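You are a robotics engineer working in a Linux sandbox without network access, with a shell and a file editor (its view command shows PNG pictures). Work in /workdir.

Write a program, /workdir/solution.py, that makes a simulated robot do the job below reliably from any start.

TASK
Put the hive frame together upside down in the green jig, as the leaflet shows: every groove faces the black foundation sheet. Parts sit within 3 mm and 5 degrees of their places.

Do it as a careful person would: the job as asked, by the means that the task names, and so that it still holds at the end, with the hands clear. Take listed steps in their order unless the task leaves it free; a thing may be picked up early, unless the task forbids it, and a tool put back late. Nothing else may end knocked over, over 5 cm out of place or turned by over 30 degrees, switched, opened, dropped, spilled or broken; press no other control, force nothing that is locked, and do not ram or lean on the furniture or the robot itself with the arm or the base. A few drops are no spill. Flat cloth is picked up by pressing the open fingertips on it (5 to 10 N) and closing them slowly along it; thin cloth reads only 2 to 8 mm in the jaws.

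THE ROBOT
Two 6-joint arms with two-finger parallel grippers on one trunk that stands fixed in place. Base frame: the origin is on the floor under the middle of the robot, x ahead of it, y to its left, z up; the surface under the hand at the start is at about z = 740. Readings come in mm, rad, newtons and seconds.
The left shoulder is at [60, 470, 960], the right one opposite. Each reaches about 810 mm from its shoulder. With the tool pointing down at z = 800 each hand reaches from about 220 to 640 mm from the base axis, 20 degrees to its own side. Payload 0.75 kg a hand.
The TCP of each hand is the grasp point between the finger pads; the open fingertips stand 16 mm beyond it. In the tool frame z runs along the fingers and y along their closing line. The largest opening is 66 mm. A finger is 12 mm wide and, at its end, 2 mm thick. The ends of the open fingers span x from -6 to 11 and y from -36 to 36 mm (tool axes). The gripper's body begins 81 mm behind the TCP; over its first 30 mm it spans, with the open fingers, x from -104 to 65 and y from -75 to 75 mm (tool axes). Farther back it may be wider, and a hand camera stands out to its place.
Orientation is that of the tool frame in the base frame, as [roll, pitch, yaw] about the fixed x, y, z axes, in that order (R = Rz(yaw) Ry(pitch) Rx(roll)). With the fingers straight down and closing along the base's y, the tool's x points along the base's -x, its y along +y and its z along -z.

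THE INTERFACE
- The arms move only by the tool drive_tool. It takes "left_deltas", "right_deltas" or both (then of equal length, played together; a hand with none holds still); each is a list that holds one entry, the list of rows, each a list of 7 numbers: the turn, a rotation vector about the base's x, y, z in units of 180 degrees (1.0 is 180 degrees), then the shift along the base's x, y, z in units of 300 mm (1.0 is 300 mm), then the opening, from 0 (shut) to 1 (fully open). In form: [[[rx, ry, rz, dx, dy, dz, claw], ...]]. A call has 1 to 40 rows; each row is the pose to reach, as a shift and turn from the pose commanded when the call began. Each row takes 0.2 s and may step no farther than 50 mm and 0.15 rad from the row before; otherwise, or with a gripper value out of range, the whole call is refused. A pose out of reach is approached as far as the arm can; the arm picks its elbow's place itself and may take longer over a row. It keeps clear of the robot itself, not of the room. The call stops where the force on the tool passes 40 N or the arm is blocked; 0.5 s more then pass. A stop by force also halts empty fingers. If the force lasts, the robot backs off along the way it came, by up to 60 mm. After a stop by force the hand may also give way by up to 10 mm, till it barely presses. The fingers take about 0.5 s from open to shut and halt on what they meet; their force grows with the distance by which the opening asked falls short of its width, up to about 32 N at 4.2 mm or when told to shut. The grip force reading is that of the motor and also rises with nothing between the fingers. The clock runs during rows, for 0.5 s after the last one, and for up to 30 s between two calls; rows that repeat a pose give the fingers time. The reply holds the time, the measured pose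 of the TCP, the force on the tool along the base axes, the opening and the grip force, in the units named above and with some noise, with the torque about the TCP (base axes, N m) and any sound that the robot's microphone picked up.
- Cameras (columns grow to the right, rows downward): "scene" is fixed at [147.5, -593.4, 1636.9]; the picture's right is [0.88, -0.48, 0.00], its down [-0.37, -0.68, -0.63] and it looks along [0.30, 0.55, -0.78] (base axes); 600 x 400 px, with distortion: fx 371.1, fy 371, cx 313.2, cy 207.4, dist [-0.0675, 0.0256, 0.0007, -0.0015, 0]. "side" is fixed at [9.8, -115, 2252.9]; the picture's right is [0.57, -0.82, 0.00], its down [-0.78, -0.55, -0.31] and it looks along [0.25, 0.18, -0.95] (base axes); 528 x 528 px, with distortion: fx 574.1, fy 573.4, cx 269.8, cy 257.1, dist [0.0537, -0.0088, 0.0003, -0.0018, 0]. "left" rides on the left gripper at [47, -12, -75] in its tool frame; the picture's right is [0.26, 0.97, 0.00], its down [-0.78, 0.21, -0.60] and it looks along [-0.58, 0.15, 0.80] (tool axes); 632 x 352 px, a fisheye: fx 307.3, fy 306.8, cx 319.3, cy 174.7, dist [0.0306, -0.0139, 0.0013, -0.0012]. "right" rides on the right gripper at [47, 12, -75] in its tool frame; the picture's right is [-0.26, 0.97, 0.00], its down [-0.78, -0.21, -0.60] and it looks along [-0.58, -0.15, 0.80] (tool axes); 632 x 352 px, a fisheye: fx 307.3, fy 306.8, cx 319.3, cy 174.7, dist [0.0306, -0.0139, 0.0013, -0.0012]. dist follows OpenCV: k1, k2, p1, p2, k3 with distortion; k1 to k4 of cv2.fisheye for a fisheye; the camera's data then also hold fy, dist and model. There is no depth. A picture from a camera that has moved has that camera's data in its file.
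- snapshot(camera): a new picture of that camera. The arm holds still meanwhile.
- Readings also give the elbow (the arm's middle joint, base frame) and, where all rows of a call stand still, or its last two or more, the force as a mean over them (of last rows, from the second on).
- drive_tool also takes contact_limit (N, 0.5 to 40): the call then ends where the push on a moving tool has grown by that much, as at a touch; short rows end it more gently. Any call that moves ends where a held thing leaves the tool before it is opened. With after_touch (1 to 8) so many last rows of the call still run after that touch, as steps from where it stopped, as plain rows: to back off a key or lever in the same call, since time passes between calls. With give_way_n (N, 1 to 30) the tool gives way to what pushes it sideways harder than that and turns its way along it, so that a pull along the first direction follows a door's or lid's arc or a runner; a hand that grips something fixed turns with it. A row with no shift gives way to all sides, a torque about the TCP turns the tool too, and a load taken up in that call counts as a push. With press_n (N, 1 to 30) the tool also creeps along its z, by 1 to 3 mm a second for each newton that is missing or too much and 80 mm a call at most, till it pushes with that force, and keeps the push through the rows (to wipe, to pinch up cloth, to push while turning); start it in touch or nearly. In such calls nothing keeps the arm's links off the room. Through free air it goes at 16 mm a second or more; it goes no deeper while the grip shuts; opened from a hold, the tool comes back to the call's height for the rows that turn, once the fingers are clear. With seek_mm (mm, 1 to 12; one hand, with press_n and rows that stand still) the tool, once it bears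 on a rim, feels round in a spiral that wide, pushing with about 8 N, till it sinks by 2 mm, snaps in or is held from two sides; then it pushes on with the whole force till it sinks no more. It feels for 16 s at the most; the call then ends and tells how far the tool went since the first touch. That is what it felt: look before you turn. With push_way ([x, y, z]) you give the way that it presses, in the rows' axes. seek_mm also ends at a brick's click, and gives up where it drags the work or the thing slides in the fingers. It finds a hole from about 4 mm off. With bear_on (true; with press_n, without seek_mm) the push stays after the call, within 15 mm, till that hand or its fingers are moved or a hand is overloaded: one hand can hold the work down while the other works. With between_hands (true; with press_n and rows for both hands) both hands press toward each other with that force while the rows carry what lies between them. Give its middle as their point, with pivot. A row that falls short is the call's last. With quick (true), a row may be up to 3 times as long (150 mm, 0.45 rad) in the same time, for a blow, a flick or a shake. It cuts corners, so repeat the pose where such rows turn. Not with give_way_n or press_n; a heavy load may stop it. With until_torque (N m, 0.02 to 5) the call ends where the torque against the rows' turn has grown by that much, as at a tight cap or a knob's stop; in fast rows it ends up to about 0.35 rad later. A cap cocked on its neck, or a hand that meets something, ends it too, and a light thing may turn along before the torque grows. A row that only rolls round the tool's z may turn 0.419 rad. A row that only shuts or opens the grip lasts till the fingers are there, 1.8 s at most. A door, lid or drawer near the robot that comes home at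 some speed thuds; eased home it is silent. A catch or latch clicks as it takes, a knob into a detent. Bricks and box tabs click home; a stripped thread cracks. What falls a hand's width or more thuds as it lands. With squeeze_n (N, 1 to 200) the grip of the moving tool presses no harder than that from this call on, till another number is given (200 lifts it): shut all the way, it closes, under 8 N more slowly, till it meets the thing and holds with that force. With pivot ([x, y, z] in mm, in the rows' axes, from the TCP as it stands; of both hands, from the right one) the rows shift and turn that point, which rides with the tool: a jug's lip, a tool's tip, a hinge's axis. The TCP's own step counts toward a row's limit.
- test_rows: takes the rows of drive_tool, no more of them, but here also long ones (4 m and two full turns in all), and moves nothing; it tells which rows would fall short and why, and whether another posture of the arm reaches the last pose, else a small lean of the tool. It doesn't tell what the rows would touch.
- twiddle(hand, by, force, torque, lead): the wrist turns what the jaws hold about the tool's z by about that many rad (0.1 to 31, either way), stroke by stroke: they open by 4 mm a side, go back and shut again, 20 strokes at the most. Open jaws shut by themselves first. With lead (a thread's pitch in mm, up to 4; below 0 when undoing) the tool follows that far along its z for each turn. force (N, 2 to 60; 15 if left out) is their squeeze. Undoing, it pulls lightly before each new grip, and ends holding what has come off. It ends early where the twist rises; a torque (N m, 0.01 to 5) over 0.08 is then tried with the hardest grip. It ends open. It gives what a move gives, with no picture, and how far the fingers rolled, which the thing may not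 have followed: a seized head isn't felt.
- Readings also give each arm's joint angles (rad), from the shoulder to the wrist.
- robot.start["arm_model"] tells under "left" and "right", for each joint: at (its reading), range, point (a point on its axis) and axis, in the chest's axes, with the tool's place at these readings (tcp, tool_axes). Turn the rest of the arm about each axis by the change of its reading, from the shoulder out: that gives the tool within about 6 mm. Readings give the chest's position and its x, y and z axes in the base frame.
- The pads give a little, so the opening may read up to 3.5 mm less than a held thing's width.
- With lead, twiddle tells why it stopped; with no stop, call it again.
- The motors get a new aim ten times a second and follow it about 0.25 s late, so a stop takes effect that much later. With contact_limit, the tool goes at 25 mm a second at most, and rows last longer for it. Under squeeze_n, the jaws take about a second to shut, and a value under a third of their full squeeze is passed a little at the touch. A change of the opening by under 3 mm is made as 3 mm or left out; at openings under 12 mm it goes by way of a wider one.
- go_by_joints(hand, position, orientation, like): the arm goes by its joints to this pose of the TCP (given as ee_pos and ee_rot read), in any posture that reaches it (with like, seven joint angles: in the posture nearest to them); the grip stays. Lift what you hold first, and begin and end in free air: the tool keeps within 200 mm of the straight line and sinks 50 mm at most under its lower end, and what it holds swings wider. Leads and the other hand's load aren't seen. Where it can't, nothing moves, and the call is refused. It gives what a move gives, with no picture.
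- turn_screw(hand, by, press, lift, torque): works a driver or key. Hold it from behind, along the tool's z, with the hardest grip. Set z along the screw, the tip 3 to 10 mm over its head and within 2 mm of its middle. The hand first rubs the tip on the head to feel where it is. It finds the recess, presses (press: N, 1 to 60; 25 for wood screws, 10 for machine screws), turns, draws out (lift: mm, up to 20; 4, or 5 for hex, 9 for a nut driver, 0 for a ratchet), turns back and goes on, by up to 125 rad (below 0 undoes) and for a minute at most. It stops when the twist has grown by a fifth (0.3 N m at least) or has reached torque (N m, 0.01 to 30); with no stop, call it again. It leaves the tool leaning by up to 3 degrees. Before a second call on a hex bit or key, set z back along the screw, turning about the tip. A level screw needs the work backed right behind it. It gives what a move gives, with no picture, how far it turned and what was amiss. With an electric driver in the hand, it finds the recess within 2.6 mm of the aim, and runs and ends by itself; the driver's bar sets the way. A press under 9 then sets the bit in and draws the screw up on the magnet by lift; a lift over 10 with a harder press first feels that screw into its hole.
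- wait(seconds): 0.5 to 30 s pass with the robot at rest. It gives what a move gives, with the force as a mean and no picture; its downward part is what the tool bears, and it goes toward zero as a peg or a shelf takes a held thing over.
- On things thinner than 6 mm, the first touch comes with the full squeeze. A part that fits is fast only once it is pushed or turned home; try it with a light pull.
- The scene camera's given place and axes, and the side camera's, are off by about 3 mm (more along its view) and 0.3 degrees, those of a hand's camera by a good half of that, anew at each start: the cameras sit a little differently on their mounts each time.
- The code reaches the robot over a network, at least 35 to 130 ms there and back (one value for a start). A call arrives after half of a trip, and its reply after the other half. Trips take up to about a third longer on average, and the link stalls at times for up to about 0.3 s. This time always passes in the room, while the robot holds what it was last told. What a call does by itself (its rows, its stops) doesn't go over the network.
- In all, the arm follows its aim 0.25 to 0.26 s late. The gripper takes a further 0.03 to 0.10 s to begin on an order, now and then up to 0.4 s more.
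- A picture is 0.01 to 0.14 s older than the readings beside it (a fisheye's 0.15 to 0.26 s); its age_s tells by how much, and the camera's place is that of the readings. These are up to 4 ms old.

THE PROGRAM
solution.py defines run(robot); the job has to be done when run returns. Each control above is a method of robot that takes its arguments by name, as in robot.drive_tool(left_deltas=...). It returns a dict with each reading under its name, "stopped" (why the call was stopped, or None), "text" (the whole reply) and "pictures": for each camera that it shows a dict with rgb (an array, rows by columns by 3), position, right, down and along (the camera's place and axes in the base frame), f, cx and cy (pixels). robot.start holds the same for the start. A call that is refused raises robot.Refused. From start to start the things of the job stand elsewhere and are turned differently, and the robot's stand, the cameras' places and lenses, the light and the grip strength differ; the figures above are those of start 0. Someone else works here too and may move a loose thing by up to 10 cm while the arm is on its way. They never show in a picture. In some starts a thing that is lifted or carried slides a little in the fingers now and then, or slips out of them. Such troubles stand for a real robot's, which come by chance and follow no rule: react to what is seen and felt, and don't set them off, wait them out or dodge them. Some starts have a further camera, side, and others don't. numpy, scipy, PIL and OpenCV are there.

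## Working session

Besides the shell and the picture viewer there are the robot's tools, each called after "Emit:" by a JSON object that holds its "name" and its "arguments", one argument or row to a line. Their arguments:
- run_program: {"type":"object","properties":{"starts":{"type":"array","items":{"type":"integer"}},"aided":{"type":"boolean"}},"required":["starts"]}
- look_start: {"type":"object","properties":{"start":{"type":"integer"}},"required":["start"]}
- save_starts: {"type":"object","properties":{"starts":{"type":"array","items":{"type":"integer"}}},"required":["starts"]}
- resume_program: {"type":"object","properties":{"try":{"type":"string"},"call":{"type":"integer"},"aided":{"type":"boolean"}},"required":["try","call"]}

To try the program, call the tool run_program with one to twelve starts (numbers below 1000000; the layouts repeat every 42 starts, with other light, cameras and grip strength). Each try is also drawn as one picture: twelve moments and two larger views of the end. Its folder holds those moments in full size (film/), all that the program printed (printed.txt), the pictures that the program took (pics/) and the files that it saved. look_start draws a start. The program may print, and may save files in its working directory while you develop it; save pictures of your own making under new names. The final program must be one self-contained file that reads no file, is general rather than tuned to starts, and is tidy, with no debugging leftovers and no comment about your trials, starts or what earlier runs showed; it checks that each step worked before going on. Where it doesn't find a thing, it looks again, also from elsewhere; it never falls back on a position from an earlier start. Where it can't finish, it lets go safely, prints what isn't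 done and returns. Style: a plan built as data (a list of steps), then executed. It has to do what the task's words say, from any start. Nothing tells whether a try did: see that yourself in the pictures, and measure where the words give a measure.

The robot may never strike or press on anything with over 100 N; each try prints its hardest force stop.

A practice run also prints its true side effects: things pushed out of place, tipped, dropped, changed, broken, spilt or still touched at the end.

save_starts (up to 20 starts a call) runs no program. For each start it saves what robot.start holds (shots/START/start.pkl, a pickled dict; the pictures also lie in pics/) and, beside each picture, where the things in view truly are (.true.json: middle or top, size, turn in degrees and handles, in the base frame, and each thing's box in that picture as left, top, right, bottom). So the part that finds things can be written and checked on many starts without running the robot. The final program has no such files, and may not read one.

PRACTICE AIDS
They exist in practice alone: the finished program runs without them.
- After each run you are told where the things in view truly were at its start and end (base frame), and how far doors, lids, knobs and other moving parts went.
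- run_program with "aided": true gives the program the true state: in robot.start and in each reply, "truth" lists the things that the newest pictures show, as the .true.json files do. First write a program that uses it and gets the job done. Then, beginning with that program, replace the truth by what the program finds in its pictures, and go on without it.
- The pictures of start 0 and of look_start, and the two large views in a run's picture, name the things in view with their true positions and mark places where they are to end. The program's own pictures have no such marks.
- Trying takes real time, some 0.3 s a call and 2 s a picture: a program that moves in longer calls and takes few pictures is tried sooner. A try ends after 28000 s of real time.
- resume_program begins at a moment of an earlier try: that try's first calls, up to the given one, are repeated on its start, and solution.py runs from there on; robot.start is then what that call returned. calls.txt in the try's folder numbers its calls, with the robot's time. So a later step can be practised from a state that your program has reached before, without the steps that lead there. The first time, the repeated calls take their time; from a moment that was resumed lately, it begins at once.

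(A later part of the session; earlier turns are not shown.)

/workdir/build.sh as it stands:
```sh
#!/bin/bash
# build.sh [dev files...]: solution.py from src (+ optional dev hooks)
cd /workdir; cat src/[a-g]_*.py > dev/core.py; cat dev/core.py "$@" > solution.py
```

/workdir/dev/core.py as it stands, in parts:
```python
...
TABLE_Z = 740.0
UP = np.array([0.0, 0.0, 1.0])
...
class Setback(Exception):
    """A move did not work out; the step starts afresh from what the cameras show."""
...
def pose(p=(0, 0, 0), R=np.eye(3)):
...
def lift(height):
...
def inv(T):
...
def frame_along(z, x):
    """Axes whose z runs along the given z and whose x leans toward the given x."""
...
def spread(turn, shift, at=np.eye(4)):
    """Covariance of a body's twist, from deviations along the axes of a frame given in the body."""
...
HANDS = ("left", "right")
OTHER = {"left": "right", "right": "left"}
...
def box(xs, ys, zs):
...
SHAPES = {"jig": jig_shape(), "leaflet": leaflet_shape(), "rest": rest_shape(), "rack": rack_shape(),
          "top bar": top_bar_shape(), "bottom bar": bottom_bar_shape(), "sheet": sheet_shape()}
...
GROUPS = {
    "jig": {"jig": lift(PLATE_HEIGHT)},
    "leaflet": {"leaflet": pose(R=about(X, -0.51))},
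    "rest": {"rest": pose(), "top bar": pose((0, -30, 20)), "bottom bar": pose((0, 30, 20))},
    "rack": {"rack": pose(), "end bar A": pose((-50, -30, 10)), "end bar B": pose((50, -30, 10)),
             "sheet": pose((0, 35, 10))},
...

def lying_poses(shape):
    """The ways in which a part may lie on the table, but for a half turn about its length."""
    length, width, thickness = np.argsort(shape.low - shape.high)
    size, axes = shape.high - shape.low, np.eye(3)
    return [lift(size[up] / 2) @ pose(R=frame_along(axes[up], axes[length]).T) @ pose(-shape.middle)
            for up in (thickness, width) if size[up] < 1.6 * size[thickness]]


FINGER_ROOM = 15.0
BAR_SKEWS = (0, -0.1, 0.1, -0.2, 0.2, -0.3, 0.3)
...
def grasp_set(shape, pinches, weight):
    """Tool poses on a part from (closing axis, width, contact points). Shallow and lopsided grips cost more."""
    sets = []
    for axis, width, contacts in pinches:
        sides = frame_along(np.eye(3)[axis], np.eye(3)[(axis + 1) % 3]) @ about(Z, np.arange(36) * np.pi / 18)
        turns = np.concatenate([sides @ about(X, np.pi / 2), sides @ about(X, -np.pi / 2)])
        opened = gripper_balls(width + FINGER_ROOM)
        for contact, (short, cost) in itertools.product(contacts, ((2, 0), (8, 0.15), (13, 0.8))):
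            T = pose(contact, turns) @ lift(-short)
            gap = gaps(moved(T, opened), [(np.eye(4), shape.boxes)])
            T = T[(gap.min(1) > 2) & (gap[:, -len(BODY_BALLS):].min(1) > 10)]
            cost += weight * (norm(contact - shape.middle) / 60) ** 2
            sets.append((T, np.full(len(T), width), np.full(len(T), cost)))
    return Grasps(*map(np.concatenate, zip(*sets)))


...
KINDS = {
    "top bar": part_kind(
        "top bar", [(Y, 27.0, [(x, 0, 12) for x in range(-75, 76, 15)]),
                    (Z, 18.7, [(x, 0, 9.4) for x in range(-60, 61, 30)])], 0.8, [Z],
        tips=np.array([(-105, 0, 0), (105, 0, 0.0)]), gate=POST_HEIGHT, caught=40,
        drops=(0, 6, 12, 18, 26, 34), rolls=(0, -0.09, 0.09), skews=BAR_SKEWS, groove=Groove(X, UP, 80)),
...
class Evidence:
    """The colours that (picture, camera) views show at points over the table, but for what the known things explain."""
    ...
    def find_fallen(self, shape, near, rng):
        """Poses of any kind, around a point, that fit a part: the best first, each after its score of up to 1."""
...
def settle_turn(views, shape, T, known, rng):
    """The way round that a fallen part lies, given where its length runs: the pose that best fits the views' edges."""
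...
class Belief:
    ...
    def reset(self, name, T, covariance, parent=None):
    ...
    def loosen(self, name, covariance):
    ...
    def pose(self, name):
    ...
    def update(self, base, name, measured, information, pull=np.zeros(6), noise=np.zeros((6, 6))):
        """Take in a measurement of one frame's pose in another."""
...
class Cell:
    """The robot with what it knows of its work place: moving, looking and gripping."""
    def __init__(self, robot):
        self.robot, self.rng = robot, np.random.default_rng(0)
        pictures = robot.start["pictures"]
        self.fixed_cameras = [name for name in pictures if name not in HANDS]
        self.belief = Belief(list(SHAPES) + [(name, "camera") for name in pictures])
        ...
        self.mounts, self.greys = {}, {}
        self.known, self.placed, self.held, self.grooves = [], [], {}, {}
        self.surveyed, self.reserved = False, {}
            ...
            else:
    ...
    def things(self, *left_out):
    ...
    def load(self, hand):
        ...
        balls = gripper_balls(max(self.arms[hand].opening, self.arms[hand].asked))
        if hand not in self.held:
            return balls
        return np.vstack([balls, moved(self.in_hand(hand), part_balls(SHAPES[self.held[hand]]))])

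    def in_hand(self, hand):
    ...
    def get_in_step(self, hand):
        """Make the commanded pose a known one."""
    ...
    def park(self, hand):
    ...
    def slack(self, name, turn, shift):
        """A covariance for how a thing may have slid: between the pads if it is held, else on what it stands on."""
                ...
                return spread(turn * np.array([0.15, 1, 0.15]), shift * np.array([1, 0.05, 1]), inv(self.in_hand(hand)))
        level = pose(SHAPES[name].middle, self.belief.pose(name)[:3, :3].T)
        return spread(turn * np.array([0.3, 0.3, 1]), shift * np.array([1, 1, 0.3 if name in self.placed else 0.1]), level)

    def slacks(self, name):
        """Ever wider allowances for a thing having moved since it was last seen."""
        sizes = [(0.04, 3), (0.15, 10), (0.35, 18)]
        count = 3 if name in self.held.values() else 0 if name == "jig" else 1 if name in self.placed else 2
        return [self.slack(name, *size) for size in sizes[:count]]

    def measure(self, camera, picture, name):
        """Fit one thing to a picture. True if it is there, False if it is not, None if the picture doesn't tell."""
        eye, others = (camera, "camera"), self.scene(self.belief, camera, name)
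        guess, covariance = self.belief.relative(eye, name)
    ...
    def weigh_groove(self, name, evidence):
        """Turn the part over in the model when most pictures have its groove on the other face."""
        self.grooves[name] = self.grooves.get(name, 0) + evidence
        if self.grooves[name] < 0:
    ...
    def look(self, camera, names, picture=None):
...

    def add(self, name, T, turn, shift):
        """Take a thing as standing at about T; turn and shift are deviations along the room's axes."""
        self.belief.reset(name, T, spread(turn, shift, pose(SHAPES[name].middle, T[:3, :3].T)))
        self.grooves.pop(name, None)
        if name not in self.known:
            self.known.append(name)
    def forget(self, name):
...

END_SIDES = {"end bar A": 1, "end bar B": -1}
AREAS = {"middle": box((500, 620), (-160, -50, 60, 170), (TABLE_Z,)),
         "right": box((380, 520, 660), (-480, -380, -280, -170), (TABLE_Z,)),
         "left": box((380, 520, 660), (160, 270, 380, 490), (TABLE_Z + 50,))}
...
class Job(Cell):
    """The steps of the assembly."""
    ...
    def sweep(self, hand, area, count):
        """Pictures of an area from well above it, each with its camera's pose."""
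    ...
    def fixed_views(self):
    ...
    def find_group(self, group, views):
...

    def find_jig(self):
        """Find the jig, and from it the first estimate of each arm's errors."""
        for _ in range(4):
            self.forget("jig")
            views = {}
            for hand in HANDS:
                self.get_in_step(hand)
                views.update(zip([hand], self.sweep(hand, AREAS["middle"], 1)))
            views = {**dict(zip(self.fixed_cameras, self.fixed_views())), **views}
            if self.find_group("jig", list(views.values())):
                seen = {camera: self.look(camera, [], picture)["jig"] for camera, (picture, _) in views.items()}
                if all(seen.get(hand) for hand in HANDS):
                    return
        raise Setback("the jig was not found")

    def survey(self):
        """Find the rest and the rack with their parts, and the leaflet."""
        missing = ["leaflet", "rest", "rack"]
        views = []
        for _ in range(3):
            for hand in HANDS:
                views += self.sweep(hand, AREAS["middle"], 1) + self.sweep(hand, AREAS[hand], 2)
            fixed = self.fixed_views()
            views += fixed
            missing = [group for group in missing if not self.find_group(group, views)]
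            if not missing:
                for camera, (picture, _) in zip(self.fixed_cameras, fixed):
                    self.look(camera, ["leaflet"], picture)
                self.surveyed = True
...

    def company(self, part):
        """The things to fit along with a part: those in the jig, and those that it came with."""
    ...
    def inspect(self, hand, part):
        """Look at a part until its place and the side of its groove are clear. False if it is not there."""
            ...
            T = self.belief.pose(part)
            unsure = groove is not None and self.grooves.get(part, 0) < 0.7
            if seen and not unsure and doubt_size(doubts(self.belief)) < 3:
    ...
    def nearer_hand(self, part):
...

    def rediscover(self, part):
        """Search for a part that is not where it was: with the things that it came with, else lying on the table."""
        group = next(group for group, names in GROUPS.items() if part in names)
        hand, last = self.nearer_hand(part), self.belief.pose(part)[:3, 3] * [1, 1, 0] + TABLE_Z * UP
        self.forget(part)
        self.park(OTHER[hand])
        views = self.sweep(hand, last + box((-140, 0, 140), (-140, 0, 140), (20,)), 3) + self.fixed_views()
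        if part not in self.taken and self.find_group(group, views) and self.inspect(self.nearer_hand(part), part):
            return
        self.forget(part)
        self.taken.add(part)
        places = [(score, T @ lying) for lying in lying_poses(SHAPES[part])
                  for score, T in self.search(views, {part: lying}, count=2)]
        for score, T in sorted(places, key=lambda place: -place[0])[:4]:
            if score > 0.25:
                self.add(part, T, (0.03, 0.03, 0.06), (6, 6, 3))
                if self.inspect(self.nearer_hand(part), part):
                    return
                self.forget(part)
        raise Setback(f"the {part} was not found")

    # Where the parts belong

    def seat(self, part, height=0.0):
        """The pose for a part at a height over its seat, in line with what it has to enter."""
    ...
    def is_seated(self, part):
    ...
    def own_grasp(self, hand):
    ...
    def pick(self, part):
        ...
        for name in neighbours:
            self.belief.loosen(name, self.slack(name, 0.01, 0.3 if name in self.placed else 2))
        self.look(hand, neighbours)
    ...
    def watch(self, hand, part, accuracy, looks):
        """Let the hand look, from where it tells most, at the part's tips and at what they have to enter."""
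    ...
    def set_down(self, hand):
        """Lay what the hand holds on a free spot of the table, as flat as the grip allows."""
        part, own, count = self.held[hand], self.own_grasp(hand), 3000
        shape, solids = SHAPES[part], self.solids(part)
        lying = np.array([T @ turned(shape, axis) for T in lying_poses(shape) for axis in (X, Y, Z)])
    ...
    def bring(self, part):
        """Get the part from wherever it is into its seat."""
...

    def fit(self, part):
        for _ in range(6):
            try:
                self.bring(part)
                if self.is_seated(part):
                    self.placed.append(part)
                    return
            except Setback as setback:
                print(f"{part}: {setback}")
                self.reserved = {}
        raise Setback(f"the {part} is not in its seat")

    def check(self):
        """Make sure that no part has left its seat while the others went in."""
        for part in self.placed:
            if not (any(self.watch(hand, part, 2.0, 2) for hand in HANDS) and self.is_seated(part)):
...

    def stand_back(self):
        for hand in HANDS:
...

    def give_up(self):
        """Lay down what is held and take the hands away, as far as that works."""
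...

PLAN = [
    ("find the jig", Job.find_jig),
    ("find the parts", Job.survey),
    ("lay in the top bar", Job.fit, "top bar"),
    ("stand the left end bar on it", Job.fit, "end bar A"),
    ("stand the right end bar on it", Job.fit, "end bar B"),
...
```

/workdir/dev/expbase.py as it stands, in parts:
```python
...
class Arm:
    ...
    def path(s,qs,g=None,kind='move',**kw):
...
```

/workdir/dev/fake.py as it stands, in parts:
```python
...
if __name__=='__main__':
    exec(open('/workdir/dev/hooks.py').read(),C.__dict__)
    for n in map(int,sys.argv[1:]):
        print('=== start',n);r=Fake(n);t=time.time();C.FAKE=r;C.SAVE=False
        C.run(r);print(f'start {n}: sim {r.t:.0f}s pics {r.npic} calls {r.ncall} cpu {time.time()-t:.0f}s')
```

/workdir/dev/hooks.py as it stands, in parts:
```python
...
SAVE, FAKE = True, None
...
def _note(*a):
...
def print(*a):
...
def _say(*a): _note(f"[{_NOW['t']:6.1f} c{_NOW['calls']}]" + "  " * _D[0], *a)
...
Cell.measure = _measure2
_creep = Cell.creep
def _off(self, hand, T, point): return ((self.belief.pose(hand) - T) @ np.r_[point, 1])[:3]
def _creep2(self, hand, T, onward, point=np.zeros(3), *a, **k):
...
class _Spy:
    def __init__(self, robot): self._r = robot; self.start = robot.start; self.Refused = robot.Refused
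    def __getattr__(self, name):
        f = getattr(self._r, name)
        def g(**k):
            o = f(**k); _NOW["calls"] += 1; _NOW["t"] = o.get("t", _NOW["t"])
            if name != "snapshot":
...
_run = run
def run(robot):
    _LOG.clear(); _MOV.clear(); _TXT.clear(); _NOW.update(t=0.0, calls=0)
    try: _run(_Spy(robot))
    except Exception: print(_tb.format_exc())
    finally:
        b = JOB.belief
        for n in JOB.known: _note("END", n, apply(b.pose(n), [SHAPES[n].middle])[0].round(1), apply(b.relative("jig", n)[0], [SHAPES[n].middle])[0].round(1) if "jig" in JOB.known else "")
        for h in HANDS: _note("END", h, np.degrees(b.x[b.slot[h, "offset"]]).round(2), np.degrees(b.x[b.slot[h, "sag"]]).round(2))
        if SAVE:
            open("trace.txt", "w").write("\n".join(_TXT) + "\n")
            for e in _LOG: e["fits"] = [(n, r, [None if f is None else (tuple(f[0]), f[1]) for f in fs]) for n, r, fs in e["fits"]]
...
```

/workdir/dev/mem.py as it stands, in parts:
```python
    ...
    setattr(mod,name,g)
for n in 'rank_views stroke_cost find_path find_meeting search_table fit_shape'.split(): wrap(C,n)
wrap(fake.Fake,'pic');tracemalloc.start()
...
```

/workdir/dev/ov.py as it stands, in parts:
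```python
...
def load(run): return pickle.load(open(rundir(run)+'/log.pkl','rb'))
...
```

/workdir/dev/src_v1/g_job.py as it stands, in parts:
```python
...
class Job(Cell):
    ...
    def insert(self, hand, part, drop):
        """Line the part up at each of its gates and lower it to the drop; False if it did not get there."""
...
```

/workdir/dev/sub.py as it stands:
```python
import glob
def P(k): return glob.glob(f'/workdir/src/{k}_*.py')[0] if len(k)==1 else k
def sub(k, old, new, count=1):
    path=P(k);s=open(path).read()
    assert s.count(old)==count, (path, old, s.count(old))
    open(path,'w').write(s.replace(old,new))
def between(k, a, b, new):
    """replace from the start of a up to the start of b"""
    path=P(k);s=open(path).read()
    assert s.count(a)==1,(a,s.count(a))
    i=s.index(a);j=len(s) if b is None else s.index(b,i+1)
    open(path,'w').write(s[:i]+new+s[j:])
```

View /workdir/view/ff.png

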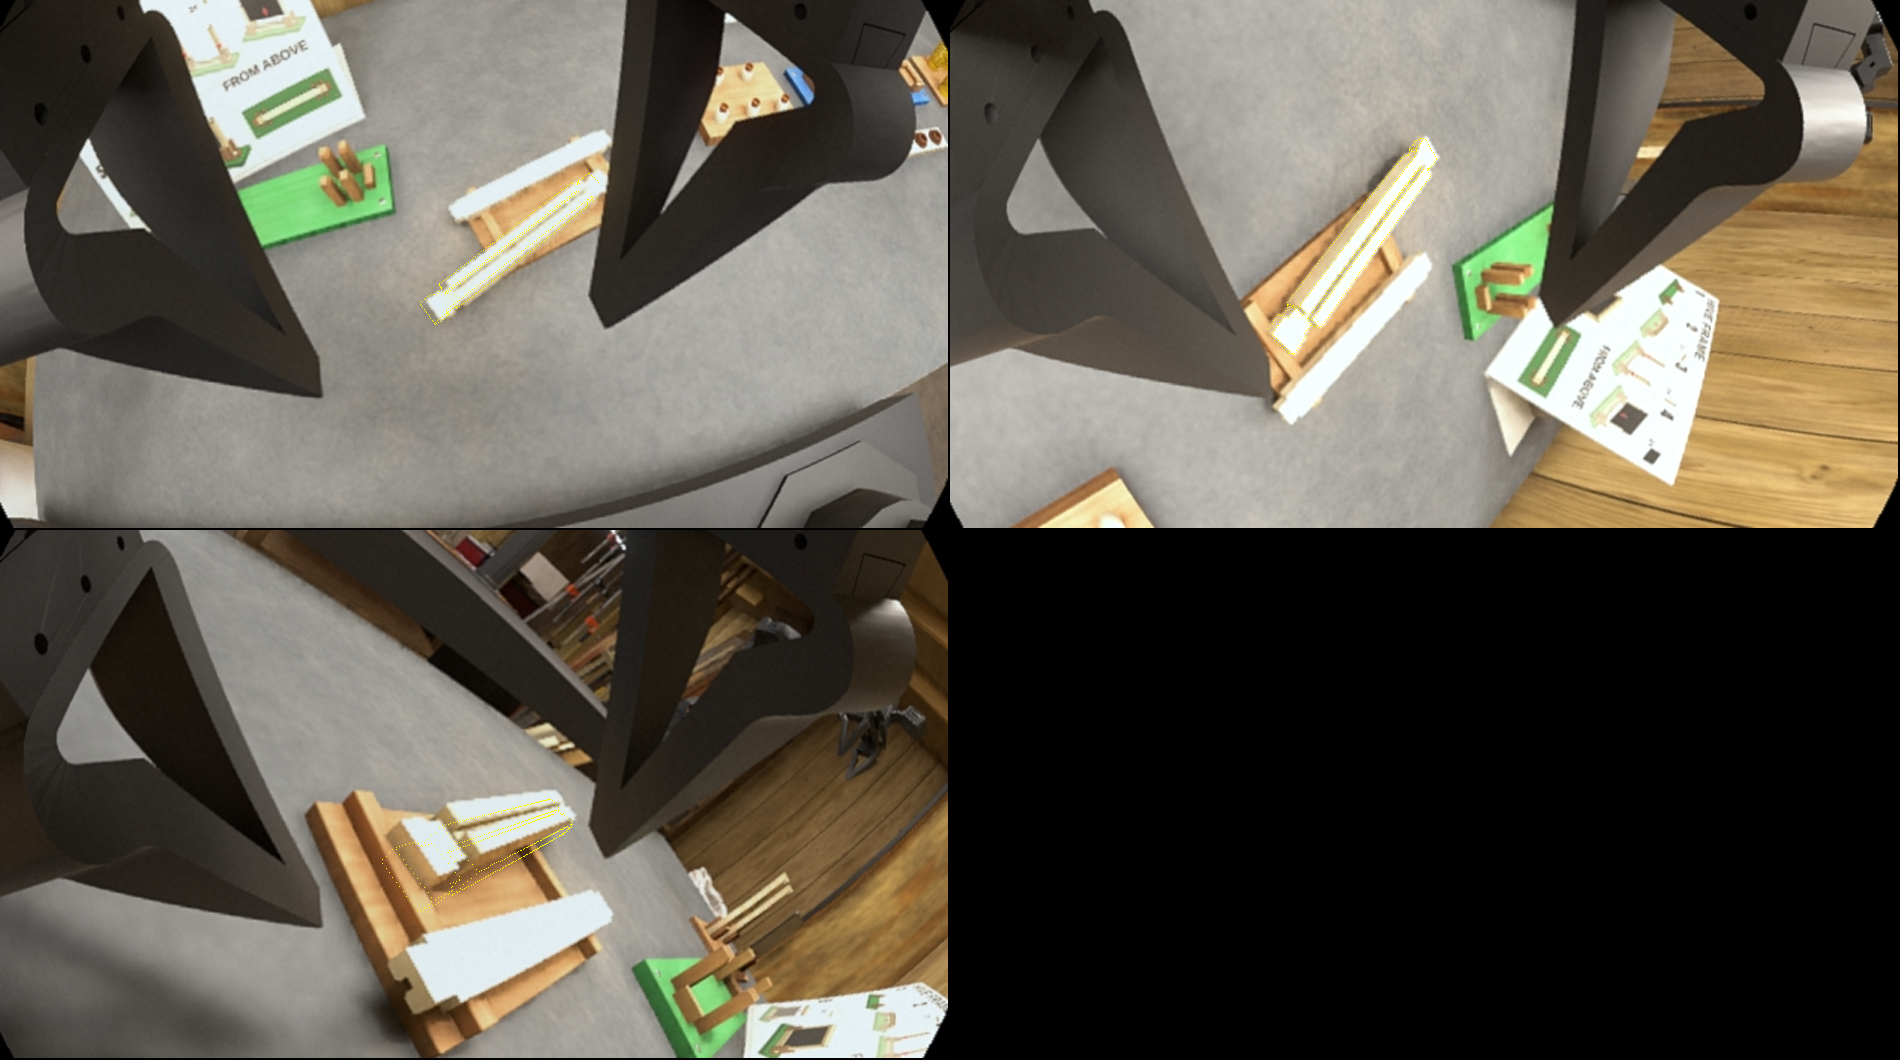

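```bash
cd /workdir && cat > dev/flip.py <<'EOF'
import sys,glob,os;sys.path.insert(0,'/workdir/dev')
from ov import *
for d in sorted(glob.glob('runs/01[89]_*'))+sorted(glob.glob('runs/02*')):
    if not os.path.exists(d+'/log.pkl'): continue
    L=pickle.load(open(d+'/log.pkl','rb'));out=[]
    for p,base,ax in (('top bar','rest',2),('bottom bar','rest',2),('end bar A','rack',1),('end bar B','rack',1)):
        s=''
        for e in L:
            if p in e['held'].values(): break
            if 'after' in e and p in e['after'] and base in e['after'] and any(n==p and r for n,r,_ in e['fits']):
                s+='+' if (inv(e['after'][base])@e['after'][p])[ax,ax]>0 else '-'
        out.append(f'{p}:{s:12s}')
    print(d,*out)
EOF
python3 dev/flip.py
```

```text
runs/018_start1 top bar:++           bottom bar:+++++        end bar A:++           end bar B:+++++       
runs/018_start2 top bar:++           bottom bar:+++++        end bar A:++           end bar B:+++++       
runs/018_start3 top bar:++           bottom bar:+++++        end bar A:++           end bar B:+++++       
runs/018_start4 top bar:++           bottom bar:+++++++++    end bar A:++           end bar B:+++++       
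runs/018_start5 top bar:++           bottom bar:+++++        end bar A:++           end bar B:+++++       
runs/018_start7 top bar:++           bottom bar:+++++        end bar A:++           end bar B:+++++       
runs/019_start12 top bar:----         bottom bar:+++++++      end bar A:++           end bar B:++++        
runs/019_start16 top bar:++           bottom bar:+++++        end bar A:++           end bar B:+++         
runs/019_start18 top bar:--           bottom bar:+++          end bar A:             end bar B:            
runs/019_start19 top bar:++           bottom bar:+++++++      end bar A:++           end bar B:+++++       
runs/019_start20 top bar:++           bottom bar:+++++        end bar A:++           end bar B:++++        
runs/019_start28 top bar:++           bottom bar:++++++       end bar A:++           end bar B:++++        
runs/019_start29 top bar:             bottom bar:             end bar A:             end bar B:            
runs/019_start30 top bar:             bottom bar:             end bar A:             end bar B:            
runs/019_start31 top bar:++           bottom bar:+++++        end bar A:++           end bar B:+++++       
runs/019_start4 top bar:++           bottom bar:+++++        end bar A:++           end bar B:+++++       
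```

```bash
cd /workdir && python3 - <<'EOF'
import json,glob,os
for n in range(32):
    th={}
    for f in glob.glob(f'shots/{n}/pics/000_*.true.json'):
        for t in json.load(open(f))['things']:
            th[(t['name'],tuple(round(c/5) for c in t.get('centre',t.get('top',[0]))))]=t
    sh=[t for k,t in th.items() if 'sheet' in k[0]]
    s=sh[0]['yaw'] if sh else 0
    print(n,[(k[0][-10:],round((t['yaw']-s+180)%360-180)) for k,t in th.items() if 'end bar' in k[0]],[(k[0][-10:],round(t['yaw'])) for k,t in th.items() if 'top bar' in k[0] or 'bottom bar' in k[0]])
print(t)
EOF
```

```text
0 [('me end bar', 0), ('me end bar', 0)] [('me top bar', -102), ('bottom bar', -102)]
1 [('me end bar', 0), ('me end bar', 0)] [('me top bar', -60), ('bottom bar', -60)]
2 [('me end bar', 0), ('me end bar', 0)] [('me top bar', -118), ('bottom bar', -118)]
3 [('me end bar', 0), ('me end bar', 0)] [('me top bar', -125), ('bottom bar', -125)]
4 [('me end bar', 0), ('me end bar', 0)] [('me top bar', -70), ('bottom bar', -70)]
5 [('me end bar', 0), ('me end bar', 0)] [('me top bar', -92), ('bottom bar', -92)]
6 [('me end bar', 0), ('me end bar', 0)] [('me top bar', -67), ('bottom bar', -67)]
7 [('me end bar', 0), ('me end bar', 0)] [('me top bar', -75), ('bottom bar', -75)]
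8 [('me end bar', 0), ('me end bar', 0)] [('me top bar', -95), ('bottom bar', -95)]
9 [('me end bar', 0), ('me end bar', 0)] [('me top bar', -100), ('bottom bar', -100)]
10 [('me end bar', 0), ('me end bar', 0)] [('me top bar', -85), ('bottom bar', -85)]
11 [('me end bar', 0), ('me end bar', 0)] [('me top bar', -117), ('bottom bar', -117)]
12 [('me end bar', 0), ('me end bar', 0)] [('me top bar', -91), ('bottom bar', -91)]
13 [('me end bar', 0), ('me end bar', 0)] [('me top bar', -58), ('bottom bar', -58)]
14 [('me end bar', 0), ('me end bar', 0)] [('me top bar', -112), ('bottom bar', -112)]
15 [('me end bar', 0), ('me end bar', 0)] [('me top bar', -92), ('bottom bar', -92)]
16 [('me end bar', 0), ('me end bar', 0)] [('me top bar', -122), ('bottom bar', -122)]
17 [('me end bar', 0), ('me end bar', 0)] [('me top bar', -87), ('bottom bar', -87)]
18 [('me end bar', 0), ('me end bar', 0)] [('me top bar', -74), ('bottom bar', -74)]
19 [('me end bar', 0), ('me end bar', 0)] [('me top bar', -59), ('bottom bar', -59)]
20 [('me end bar', 0), ('me end bar', 0)] [('me top bar', -69), ('bottom bar', -69)]
21 [('me end bar', 0), ('me end bar', 0)] [('me top bar', -107), ('bottom bar', -107)]
22 [('me end bar', 0), ('me end bar', 0)] [('me top bar', -74), ('bottom bar', -74)]
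23 [('me end bar', 0), ('me end bar', 0)] [('me top bar', -82), ('bottom bar', -82)]
24 [('me end bar', 0), ('me end bar', 0)] [('me top bar', -126), ('bottom bar', -126)]
25 [('me end bar', 0), ('me end bar', 0)] [('me top bar', -74), ('bottom bar', -74)]
26 [('me end bar', 0), ('me end bar', 0)] [('me top bar', -82), ('bottom bar', -82)]
27 [('me end bar', 0), ('me end bar', 0)] [('me top bar', -84), ('bottom bar', -84)]
28 [('me end bar', 0), ('me end bar', 0)] [('me top bar', -115), ('bottom bar', -115)]
29 [('me end bar', 0), ('me end bar', 0)] [('me top bar', -125), ('bottom bar', -125)]
30 [('me end bar', 0), ('me end bar', 0)] [('me top bar', -113), ('bottom bar', -113)]
31 [('me end bar', 0), ('me end bar', 0)] [('me top bar', -70), ('bottom bar', -70)]
{'name': 'bar rest', 'centre': [518.0, -229.0, 750.0], 'size': [180.0, 110.0, 20.0], 'yaw': -70.0, 'tilt': 0, 'foot_top_z': [740.0, 760.0]}
```

```bash
cd /workdir && cat > /tmp/e2.py <<'EOF'
import sys; sys.path.insert(0,'/workdir/dev')
from sub import *
sub('b','((2, 0), (8, 0.15), (13, 0.8))','((2, 0), (8, 0.15), (13, 0.8), (15, 1.8))')
between('b','def lying_poses','FINGER_ROOM = 15.0','''def lying_poses(shape):
    """The ways in which a part may lie on the table, but for a half turn about its length."""
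    length, width, thickness = np.argsort(shape.low - shape.high)
    size, axes = shape.high - shape.low, np.eye(3)
    return [lift(size[up] / 2) @ pose(R=frame_along(axes[up], axes[length]).T) @ pose(-shape.middle)
            for up in (thickness, width) if size[up] < 1.6 * size[thickness]]


''')
between('f','        level = pose(SHAPES[name].middle','    def measure(','''        level = pose(SHAPES[name].middle, self.belief.pose(name)[:3, :3].T)
        sliding = spread(turn * np.array([0.3, 0.3, 1]), shift * np.array([1, 1, 0.3 if name in self.taken else 0.1]), level)
        return sliding + spread((0.5 * turn * (name in KINDS), 0, 0), 0)

    def slacks(self, name):
        """Ever wider allowances for a thing having moved since it was last seen."""
        sizes = [(0.04, 3), (0.15, 10), (0.35, 18)]
        if name in self.placed or name == "jig":
            sizes = [] if name in ("jig", "sheet") else sizes[:1]
        return [self.slack(name, *size) for size in sizes[:3 if name in self.held.values() else 2]]

''')
sub('f','self.known, self.placed, self.held, self.grooves = [], [], {}, {}','self.known, self.placed, self.taken, self.held, self.grooves = [], [], set(), {}, {}')
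sub('f','''    def add(self, name, T, turn, shift):
        """Take a thing as standing at about T; turn and shift are deviations along the room's axes."""
        self.belief.reset(name, T, spread(turn, shift, pose(SHAPES[name].middle, T[:3, :3].T)))
        self.grooves.pop(name, None)
''','''    def add(self, name, T, turn, shift):
        """Take a thing as standing at about T; turn and shift are deviations along the room's axes."""
        self.belief.reset(name, T, spread(turn, shift, pose(SHAPES[name].middle, T[:3, :3].T)))
        self.grooves[name] = 0 if name in self.taken else 1
''')
sub('f','self.grooves[name] = self.grooves.get(name, 0) + evidence','self.grooves[name] += evidence')
sub('g','''    def __init__(self, robot):
        super().__init__(robot)
        self.taken = set()

''','')
sub('g','self.grooves.get(part, 0) < 0.7','self.grooves[part] < 1.5')
between('g','    def find_jig(self):','    def company(','''    def find_jig(self):
        """Find the jig, and from it the first estimate of each arm's errors."""
        self.forget("jig")
        views = {}
        for hand in HANDS:
            self.get_in_step(hand)
            views.update(zip([hand], self.sweep(hand, AREAS["middle"], 1)))
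        views = {**dict(zip(self.fixed_cameras, self.fixed_views())), **views}
        if not self.find_group("jig", views.values()):
            raise Setback("the jig was not found")
        seen = {camera: self.look(camera, [], picture)["jig"] for camera, (picture, _) in views.items()}
        if not all(seen.get(hand) for hand in HANDS):
            raise Setback("the jig was not seen by both hands")

    def survey(self):
        """Find the rest and the rack with their parts, and the leaflet."""
        views = []
        for hand in HANDS:
            views += self.sweep(hand, AREAS["middle"], 1) + self.sweep(hand, AREAS[hand], 2)
        fixed = self.fixed_views()
        missing = [group for group in GROUPS if group not in self.known and not self.find_group(group, views + fixed)]
        if missing:
            raise Setback("not found: " + ", ".join(missing))
        for camera, (picture, _) in zip(self.fixed_cameras, fixed):
            self.look(camera, ["leaflet"], picture)
        self.surveyed = True

''')
between('g','    def rediscover(','    # Where the parts belong','''    def rediscover(self, part):
        """Search for a part that is not where it was: with the things that it came with, else wherever it fell."""
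        group = next(group for group, names in GROUPS.items() if part in names)
        hand, last = self.nearer_hand(part), self.belief.pose(part)
        centre = last[:3, 3] * [1, 1, 0] + TABLE_Z * UP
        self.forget(part)
        self.park(OTHER[hand])
        close = self.sweep(hand, centre + box((-140, 0, 140), (-140, 0, 140), (20,)), 3)
        views = close + self.fixed_views()
        if part not in self.taken and self.find_group(group, views) and self.inspect(self.nearer_hand(part), part):
            return
        self.forget(part)
        for score, T in Evidence(views, self.things()).find_fallen(SHAPES[part], centre, self.rng):
            if score > 0.3:
                self.add(part, settle_turn(close, SHAPES[part], T, self.things(), self.rng), 0.07, 7)
                self.grooves[part] = 0
                if self.inspect(self.nearer_hand(part), part):
                    self.taken.add(part)
                    return
                self.forget(part)
                self.belief.reset(part, last, 0)
        raise Setback(f"the {part} was not found")

''')
sub('f','self.grooves[name] = 0 if name in self.taken else 1','self.grooves[name] = 1')
sub('g','self.slack(name, 0.01, 0.3 if name in self.placed else 2))','self.slack(name, *((0.01, 0.3) if name in self.placed else (0.03, 2))))')
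between('g','    def fit(self, part):','    def stand_back','''    def fit(self, part):
        self.bring(part)
        if not self.is_seated(part):
            raise Setback(f"the {part} is not in its seat")
        self.placed.append(part)

    def check(self):
        """Make sure that no bar has left its seat while the others went in; the sheet is shut in by them."""
        for part in self.placed:
            if part != "sheet" and not self.is_seated(part):
                self.belief.loosen(part, self.slack(part, 0.04, 3))
                if not (self.watch(self.nearer_hand(part), part, 0.7, 3) and self.is_seated(part)):
                    raise Setback(f"the {part} has left its seat")

''')
between('g','    def give_up(self):','PLAN = [','''    def attempt(self, title, step, *arguments):
        """Try a step until it works; False if it never does."""
        for _ in range(ATTEMPTS):
            self.reserved = {}
            try:
                step(self, *arguments)
                return True
            except (Setback, np.linalg.LinAlgError) as setback:
                print(f"Trying to {title}: {setback}.")
        return False

    def give_up(self):
        """Lay down what is held and take the hands away, as far as that works."""
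        for hand in list(self.held):
            self.attempt("lay down what is held", Job.set_down, hand)
        for hand in HANDS:
            self.attempt(f"take the {hand} hand away", Job.park, hand)


''')
between('g','def run(robot):',None,'''def run(robot):
    job = Job(robot)
    for number, step in enumerate(PLAN):
        if not job.attempt(*step):
            job.give_up()
            print(f"Not done: {'; '.join(title for title, *_ in PLAN[number:])}.")
            return
    print("The frame is together.")
''')
sub('g','END_SIDES = {','ATTEMPTS = 7\nEND_SIDES = {')
sub('g','''        part, own, count = self.held[hand], self.own_grasp(hand), 3000
''','''        if hand not in self.held:
            return
        part, own, count = self.held[hand], self.own_grasp(hand), 3000
''')
sub('dev/hooks.py','_creep = Cell.creep\n','''_weigh = Cell.weigh_groove
def _weigh2(self, name, evidence):
    if evidence < 0: _say("  GROOVE against", name, "%.1f" % evidence, "FLIP" if self.grooves[name] + evidence < 0 else "")
    _weigh(self, name, evidence)
Cell.weigh_groove = _weigh2
_creep = Cell.creep
''')
sub('dev/hooks.py','''        if SAVE:
''','''        import resource; _note("END peak MB", resource.getrusage(0).ru_maxrss >> 10, "cpu", round(_tm.process_time()))
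        if SAVE:
''')
sub('dev/mem.py','search_table ','')
EOF
python3 /tmp/e2.py && ./build.sh dev/hooks.py && nproc && free -m && (for n in 10 30; do OMP_NUM_THREADS=1 python3 dev/fake.py $n > /tmp/fake_$n.txt 2>&1 & done; wait; for n in 10 30; do grep -vE "#|creep" /tmp/fake_$n.txt | grep -E "!!|let go|grip [lr].*off|Trying|Not done|together|Error|Trace|END peak|start" ; done)
```

```text
2
               total        used        free      shared  buff/cache   available
Mem:            3984         357        2683          13        1170        3627
Swap:              0           0           0
=== start 10
   grip right top bar: off 0.3 mm, tilt 0.4
   let go top bar at [-0.4  0.4 20.5] drop 11.2 tilt 0.0
   grip left end bar A: off -0.3 mm, tilt 0.5
   let go end bar A at [97.7  0.8 79.5] drop 0.0 tilt 0.1
   grip left end bar B: off 0.1 mm, tilt 1.5
   !! end bar B in rack -1.1
   grip right end bar B: off -0.3 mm, tilt 0.3
   let go end bar B at [-97.6   0.   79.7] drop 0.2 tilt 0.1
   grip left sheet: off -0.1 mm, tilt 0.4
   !! sheet in rack -0.9
   !! sheet in rack -1.5
   grip right sheet: off -0.2 mm, tilt 0.2
   let go sheet at [  0.2   0.3 107.7] drop 24.7 tilt 0.3
   grip right bottom bar: off -0.2 mm, tilt 0.1
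   let go bottom bar at [  0.1   0.2 154.4] drop 0.1 tilt 0.3
The frame is together.
END peak MB 620 cpu 113
start 10: sim 677s pics 97 calls 254 cpu 112s
=== start 30
   grip right top bar: off -1.5 mm, tilt 0.1
   grip left top bar: off -0.1 mm, tilt 0.3
   let go top bar at [ 0.1  0.2 15.2] drop 5.8 tilt 0.1
   grip left end bar A: off 0.8 mm, tilt 1.3
   !! end bar A in rack -0.9
   !! end bar A in rack -1.5
   let go end bar A at [97.8  0.2 79.7] drop 0.2 tilt 0.2
   grip left end bar B: off 0.2 mm, tilt 0.8
   !! end bar B in rack -0.8
   let go end bar B at [-98.   -0.   79.3] drop -0.2 tilt 0.0
   grip left sheet: off -0.1 mm, tilt 0.1
   let go sheet at [ 0.4 -0.4 83.5] drop 0.5 tilt 0.2
   grip right bottom bar: off -0.3 mm, tilt 0.2
   grip left bottom bar: off 0.2 mm, tilt 0.1
   !! bottom bar in end bar B -1.3
   !! bottom bar in sheet -1.4
   !! bottom bar in end bar A -0.9
   let go bottom bar at [ -1.8  -1.5 155.8] drop 1.5 tilt 2.6
The frame is together.
END peak MB 615 cpu 111
start 30: sim 668s pics 97 calls 253 cpu 110s
```

```bash
cd /workdir && (OMP_NUM_THREADS=1 python3 dev/mem.py > /tmp/mem.txt 2>&1 &) ; grep -n "grip right bottom bar" /tmp/fake_30.txt; awk '/grip right bottom bar: off/{f=1} f' /tmp/fake_30.txt | cut -c1-210 | grep -E -v "jig:|top bar:" | head -90
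```

```text
373:[ 538.4 c293]   grip right bottom bar 25.2 0.0
374:   grip right bottom bar: off -0.3 mm, tilt 0.2
   grip right bottom bar: off -0.3 mm, tilt 0.2
[ 539.8 c294]     grip -> True (0.0s cpu)
[ 541.8 c296]   #80 right rest: True n66 m1.00 f1.00 s0 moved [-0.1  0.1 -0. ] g1.0
[ 541.8 c296] choose_hand_over right bottom bar inf
[ 541.8 c296]   choose_hand_over -> (G(p=[-32.  -0.   6.] z=[ 0.8  0.  -0.6] x=[0.6 0.  0.8] w=25.2 c=0.13), T[343.6 -72.  899.3]) (1.3s cpu)
[ 541.8 c296] hand_over right bottom bar G(p=[-32.  -0.   6.] z=[ 0.8  0.  -0.6] x=[0.6 0.  0.8] w=25.2 c=0.13) T[343.6 -72.  899.3]
[ 545.0 c297]   inspect left bottom bar
[ 549.8 c300]       #81 left end bar B: True n113 m0.99 f1.00 s2 moved [-0.  0.  0.] g9.0
[ 549.8 c300]       #81 left bottom bar: True n135 m0.99 f0.99 s0 moved [-0.3  0.1  0.3] g5.8
[ 549.8 c300]     inspect -> True (0.8s cpu)
[ 549.8 c300]   close_in left bottom bar G(p=[-32.  -0.   6.] z=[ 0.8  0.  -0.6] x=[0.6 0.  0.8] w=25.2 c=0.13)
[ 552.0 c302]       #82 left end bar B: True n12 m1.00 f1.00 s0 moved [ 0. -0. -0.] g9.0
[ 552.0 c302]       #82 left bottom bar: True n115 m0.99 f1.00 s0 moved [ 0.1  0.2 -0.1] g6.6
[ 568.0 c311]     creep left True q3 1.03 turn [-0.  0. -0.] (14.0 21.5 35) (12.2 18.7 29) (10.1 15.4 25) (7.5 12.1 20) (6.8 9.3 15) (4.5 6.5 10) (2.1 3.4 6) (0.3 0.5 1)
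[ 568.0 c311]     grip left bottom bar 25.2 0
   grip left bottom bar: off 0.2 mm, tilt 0.1
[ 569.4 c312]       grip -> True (0.0s cpu)
[ 569.4 c312]   let_go right 25.2
[ 573.2 c314] choose_hand_over left bottom bar 0.0
[ 573.2 c314]   choose_hand_over -> None (0.0s cpu)
[ 573.2 c314] put left bottom bar Way(c=0.00 s=1 roll=0.00 drop=0)
[ 579.0 c316]     #83 left end bar B: True n28 m0.95 f1.00 s1 moved [ 0.4  0.1 -0. ] g9.0
[ 579.0 c316]   watch right bottom bar 0.5 4
[ 584.0 c319]       #84 right end bar A: True n93 m0.98 f1.00 s0 moved [ 0. -0.  0.] g11.0
[ 584.0 c319]       #84 right end bar B: True n101 m0.98 f1.00 s0 moved [0.  0.1 0. ] g9.0
[ 584.0 c319]       #84 right sheet: True n78 m0.98 f0.98 s0 moved [ 0.  -0.2 -0. ] g1.0
[ 584.0 c319]       #84 right bottom bar: None n55 m0.17 f1.00 s3 | n111 m0.12 f0.79 s9 | n127 m0.49 f0.86 s6 | n127 m0.50 f0.86 s2 moved [0. 0. 0.] g6.6
[ 587.0 c321]       #85 right end bar A: True n40 m0.97 f1.00 s0 moved [-0. -0. -0.] g11.0
[ 587.0 c321]       #85 right end bar B: True n164 m0.99 f1.00 s1 moved [-0.  0.  0.] g9.0
[ 587.0 c321]       #85 right sheet: True n47 m1.00 f0.99 s0 moved [ 0.  -0.  -0.1] g1.0
[ 587.0 c321]       #85 right bottom bar: True n52 m0.95 f1.00 s0 moved [ 0.2  0.6 -0.3] g6.6
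[ 593.2 c323]       #86 right end bar A: True n107 m1.00 f1.00 s1 moved [-0.1 -0.   0. ] g11.0
[ 593.2 c323]       #86 right end bar B: True n39 m1.00 f1.00 s0 moved [ 0.1  0.1 -0. ] g9.0
[ 593.2 c323]       #86 right sheet: True n60 m0.97 f0.98 s0 moved [-0.  0.  0.] g1.0
[ 593.2 c323]       #86 right bottom bar: True n100 m0.98 f1.00 s0 moved [ 0.2  0.2 -0. ] g7.4
[ 598.0 c325]       #87 right end bar A: True n39 m0.95 f1.00 s0 moved [-0.1  0.   0. ] g11.0
[ 598.0 c325]       #87 right end bar B: True n38 m1.00 f1.00 s0 moved [ 0. -0.  0.] g9.0
[ 598.0 c325]       #87 right sheet: True n83 m1.00 f1.00 s0 moved [ 0.1 -0.  -0. ] g1.0
[ 598.0 c325]       #87 right bottom bar: True n112 m1.00 f1.00 s0 moved [-0.1  0.   0. ] g8.2
[ 598.0 c325]     watch -> True (6.2s cpu)
[ 598.0 c325]   lower left bottom bar Way(c=0.00 s=0 roll=0.00 drop=0)
[ 605.4 c329]     creep left True q3 1.22 turn [0.  0.  0.1] (0.1 0.1 18) (-0.1 0.1 12) (-0.1 -0.0 6) (0.1 0.1 -0)
[ 605.4 c330]       #88 left end bar B: True n15 m1.00 f1.00 s0 moved [0.1 0.  0. ] g9.0
[ 605.4 c331]       #89 right end bar A: True n22 m0.95 f1.00 s0 moved [ 0. -0.  0.] g11.0
[ 605.4 c331]       #89 right end bar B: True n24 m0.96 f1.00 s0 moved [-0. -0. -0.] g9.0
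[ 605.4 c331]       #89 right sheet: True n52 m1.00 f1.00 s0 moved [ 0. -0. -0.] g1.0
[ 605.4 c331]       #89 right bottom bar: True n103 m0.60 f1.00 s0 | n105 m0.60 f1.00 s0 | n105 m0.50 f1.00 s1 | n105 m0.89 f1.00 s1 moved [ 1.5 -1.1  0.1] g9.0
   !! bottom bar in end bar B -1.3
   !! bottom bar in sheet -1.4
   !! bottom bar in end bar A -0.9
[ 613.0 c335]     creep left True q3 1.21 turn [-0.1 -0.1  0.1] (-0.7 0.2 10) (0.2 0.1 3) (0.5 -0.3 3) (0.4 -0.2 1)
[ 613.0 c336]       #90 left end bar B: True n16 m0.94 f1.00 s0 moved [-0. -0. -0.] g9.0
[ 613.0 c336]     watch right bottom bar 1.0 2
[ 619.2 c338]         #91 right end bar A: True n13 m0.84 f1.00 s0 moved [-0.   0.1 -0. ] g11.0
[ 619.2 c338]         #91 right end bar B: True n35 m0.97 f1.00 s0 moved [ 0.  -0.1  0. ] g9.0
[ 619.2 c338]         #91 right bottom bar: True n42 m0.98 f1.00 s1 moved [1.6 0.2 0.3] g9.8
[ 622.6 c340]         #92 right end bar A: True n74 m0.99 f1.00 s1 moved [0. 0. 0.] g11.0
[ 622.6 c340]         #92 right end bar B: True n81 m0.94 f1.00 s1 moved [-0.   0.1 -0.1] g9.0
[ 622.6 c340]         #92 right bottom bar: True n92 m0.99 f1.00 s3 moved [ 0.8  0.4 -0.8] g10.6
[ 622.6 c340]       watch -> True (3.0s cpu)
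[ 622.6 c340]     height bottom bar
[ 622.6 c340]       height -> 3.7 (0.0s cpu)
[ 622.6 c340]     lower -> True (4.9s cpu)
[ 622.6 c340]   height bottom bar
[ 622.6 c340]     height -> 3.7 (0.0s cpu)
[ 622.6 c340]   let_go left 25.2
   let go bottom bar at [ -1.8  -1.5 155.8] drop 1.5 tilt 2.6
[ 626.6 c343]     #93 left end bar A: True n24 m0.77 f1.00 s0 moved [-0.1  0.   0.1] g11.0
[ 626.6 c343]     #93 left bottom bar: True n62 m1.00 f1.00 s4 moved [-1.4 -1.6 -0.1] g11.4
[ 626.6 c343]   watch right bottom bar 0.5 3
[ 632.4 c345]       #94 right end bar A: True n81 m0.98 f1.00 s0 moved [ 0.1 -0.   0. ] g11.0
[ 632.4 c345]       #94 right end bar B: True n78 m0.96 f1.00 s0 moved [0.1 0.1 0.1] g9.0
[ 632.4 c345]       #94 right sheet: True n41 m1.00 f1.00 s0 moved [ 0.1  0.  -0. ] g1.0
[ 632.4 c345]       #94 right bottom bar: True n126 m0.99 f1.00 s2 moved [-0.  -0.4  0.1] g12.2
[ 640.6 c347]       #95 right end bar A: True n72 m0.99 f1.00 s1 moved [ 0.1 -0.1  0. ] g11.0
[ 640.6 c347]       #95 right end bar B: True n66 m0.98 f1.00 s0 moved [-0.   0.2 -0. ] g9.0
[ 640.6 c347]       #95 right sheet: True n14 m1.00 f0.93 s0 moved [ 0.  -0.1  0. ] g1.0
[ 640.6 c347]       #95 right bottom bar: True n135 m0.99 f1.00 s1 moved [-0.2  0.2 -0.1] g13.0
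[ 654.6 c350]       #96 right end bar A: True n107 m0.98 f1.00 s1 moved [-0. -0.  0.] g11.0
[ 654.6 c350]       #96 right end bar B: True n74 m1.00 f1.00 s1 moved [ 0.1  0.1 -0.1] g9.0
[ 654.6 c350]       #96 right bottom bar: True n162 m0.99 f1.00 s0 moved [ 0.1 -0.  -0. ] g13.8
[ 654.6 c350]     watch -> True (4.6s cpu)
[ 654.6 c350] seated? bottom bar True [ 1.5 -1.6 -0.1] 3.0 deg
[ 654.6 c350] seated? top bar True [-0.2  0.  -0.3] 0.2 deg
[ 654.6 c350] seated? end bar A True [-0.   0.3 -0.1] 0.8 deg
[ 654.6 c350] seated? end bar B True [ 0.3 -0.2 -0. ] 0.2 deg
[ 654.6 c350] seated? bottom bar True [ 1.5 -1.6 -0.1] 3.0 deg
[ 654.6 c350] park left
[ 659.8 c351] park right
The frame is together.
```

```bash
cd /workdir && sed -i 's/C.FAKE=r;C.SAVE=False/C.FAKE=r;os.makedirs(f"\/workdir\/runs\/099_start{n}",exist_ok=True);os.chdir(f"\/workdir\/runs\/099_start{n}")/' dev/fake.py && OMP_NUM_THREADS=1 python3 dev/fake.py 30 > /tmp/fake_30.txt 2>&1; tail -1 /tmp/fake_30.txt; tail -1 /tmp/mem.txt; python3 dev/ov.py 99_30 f.png 1.5 2 84 84r 89b 89
```

```text
start 30: sim 668s pics 97 calls 253 cpu 114s
```

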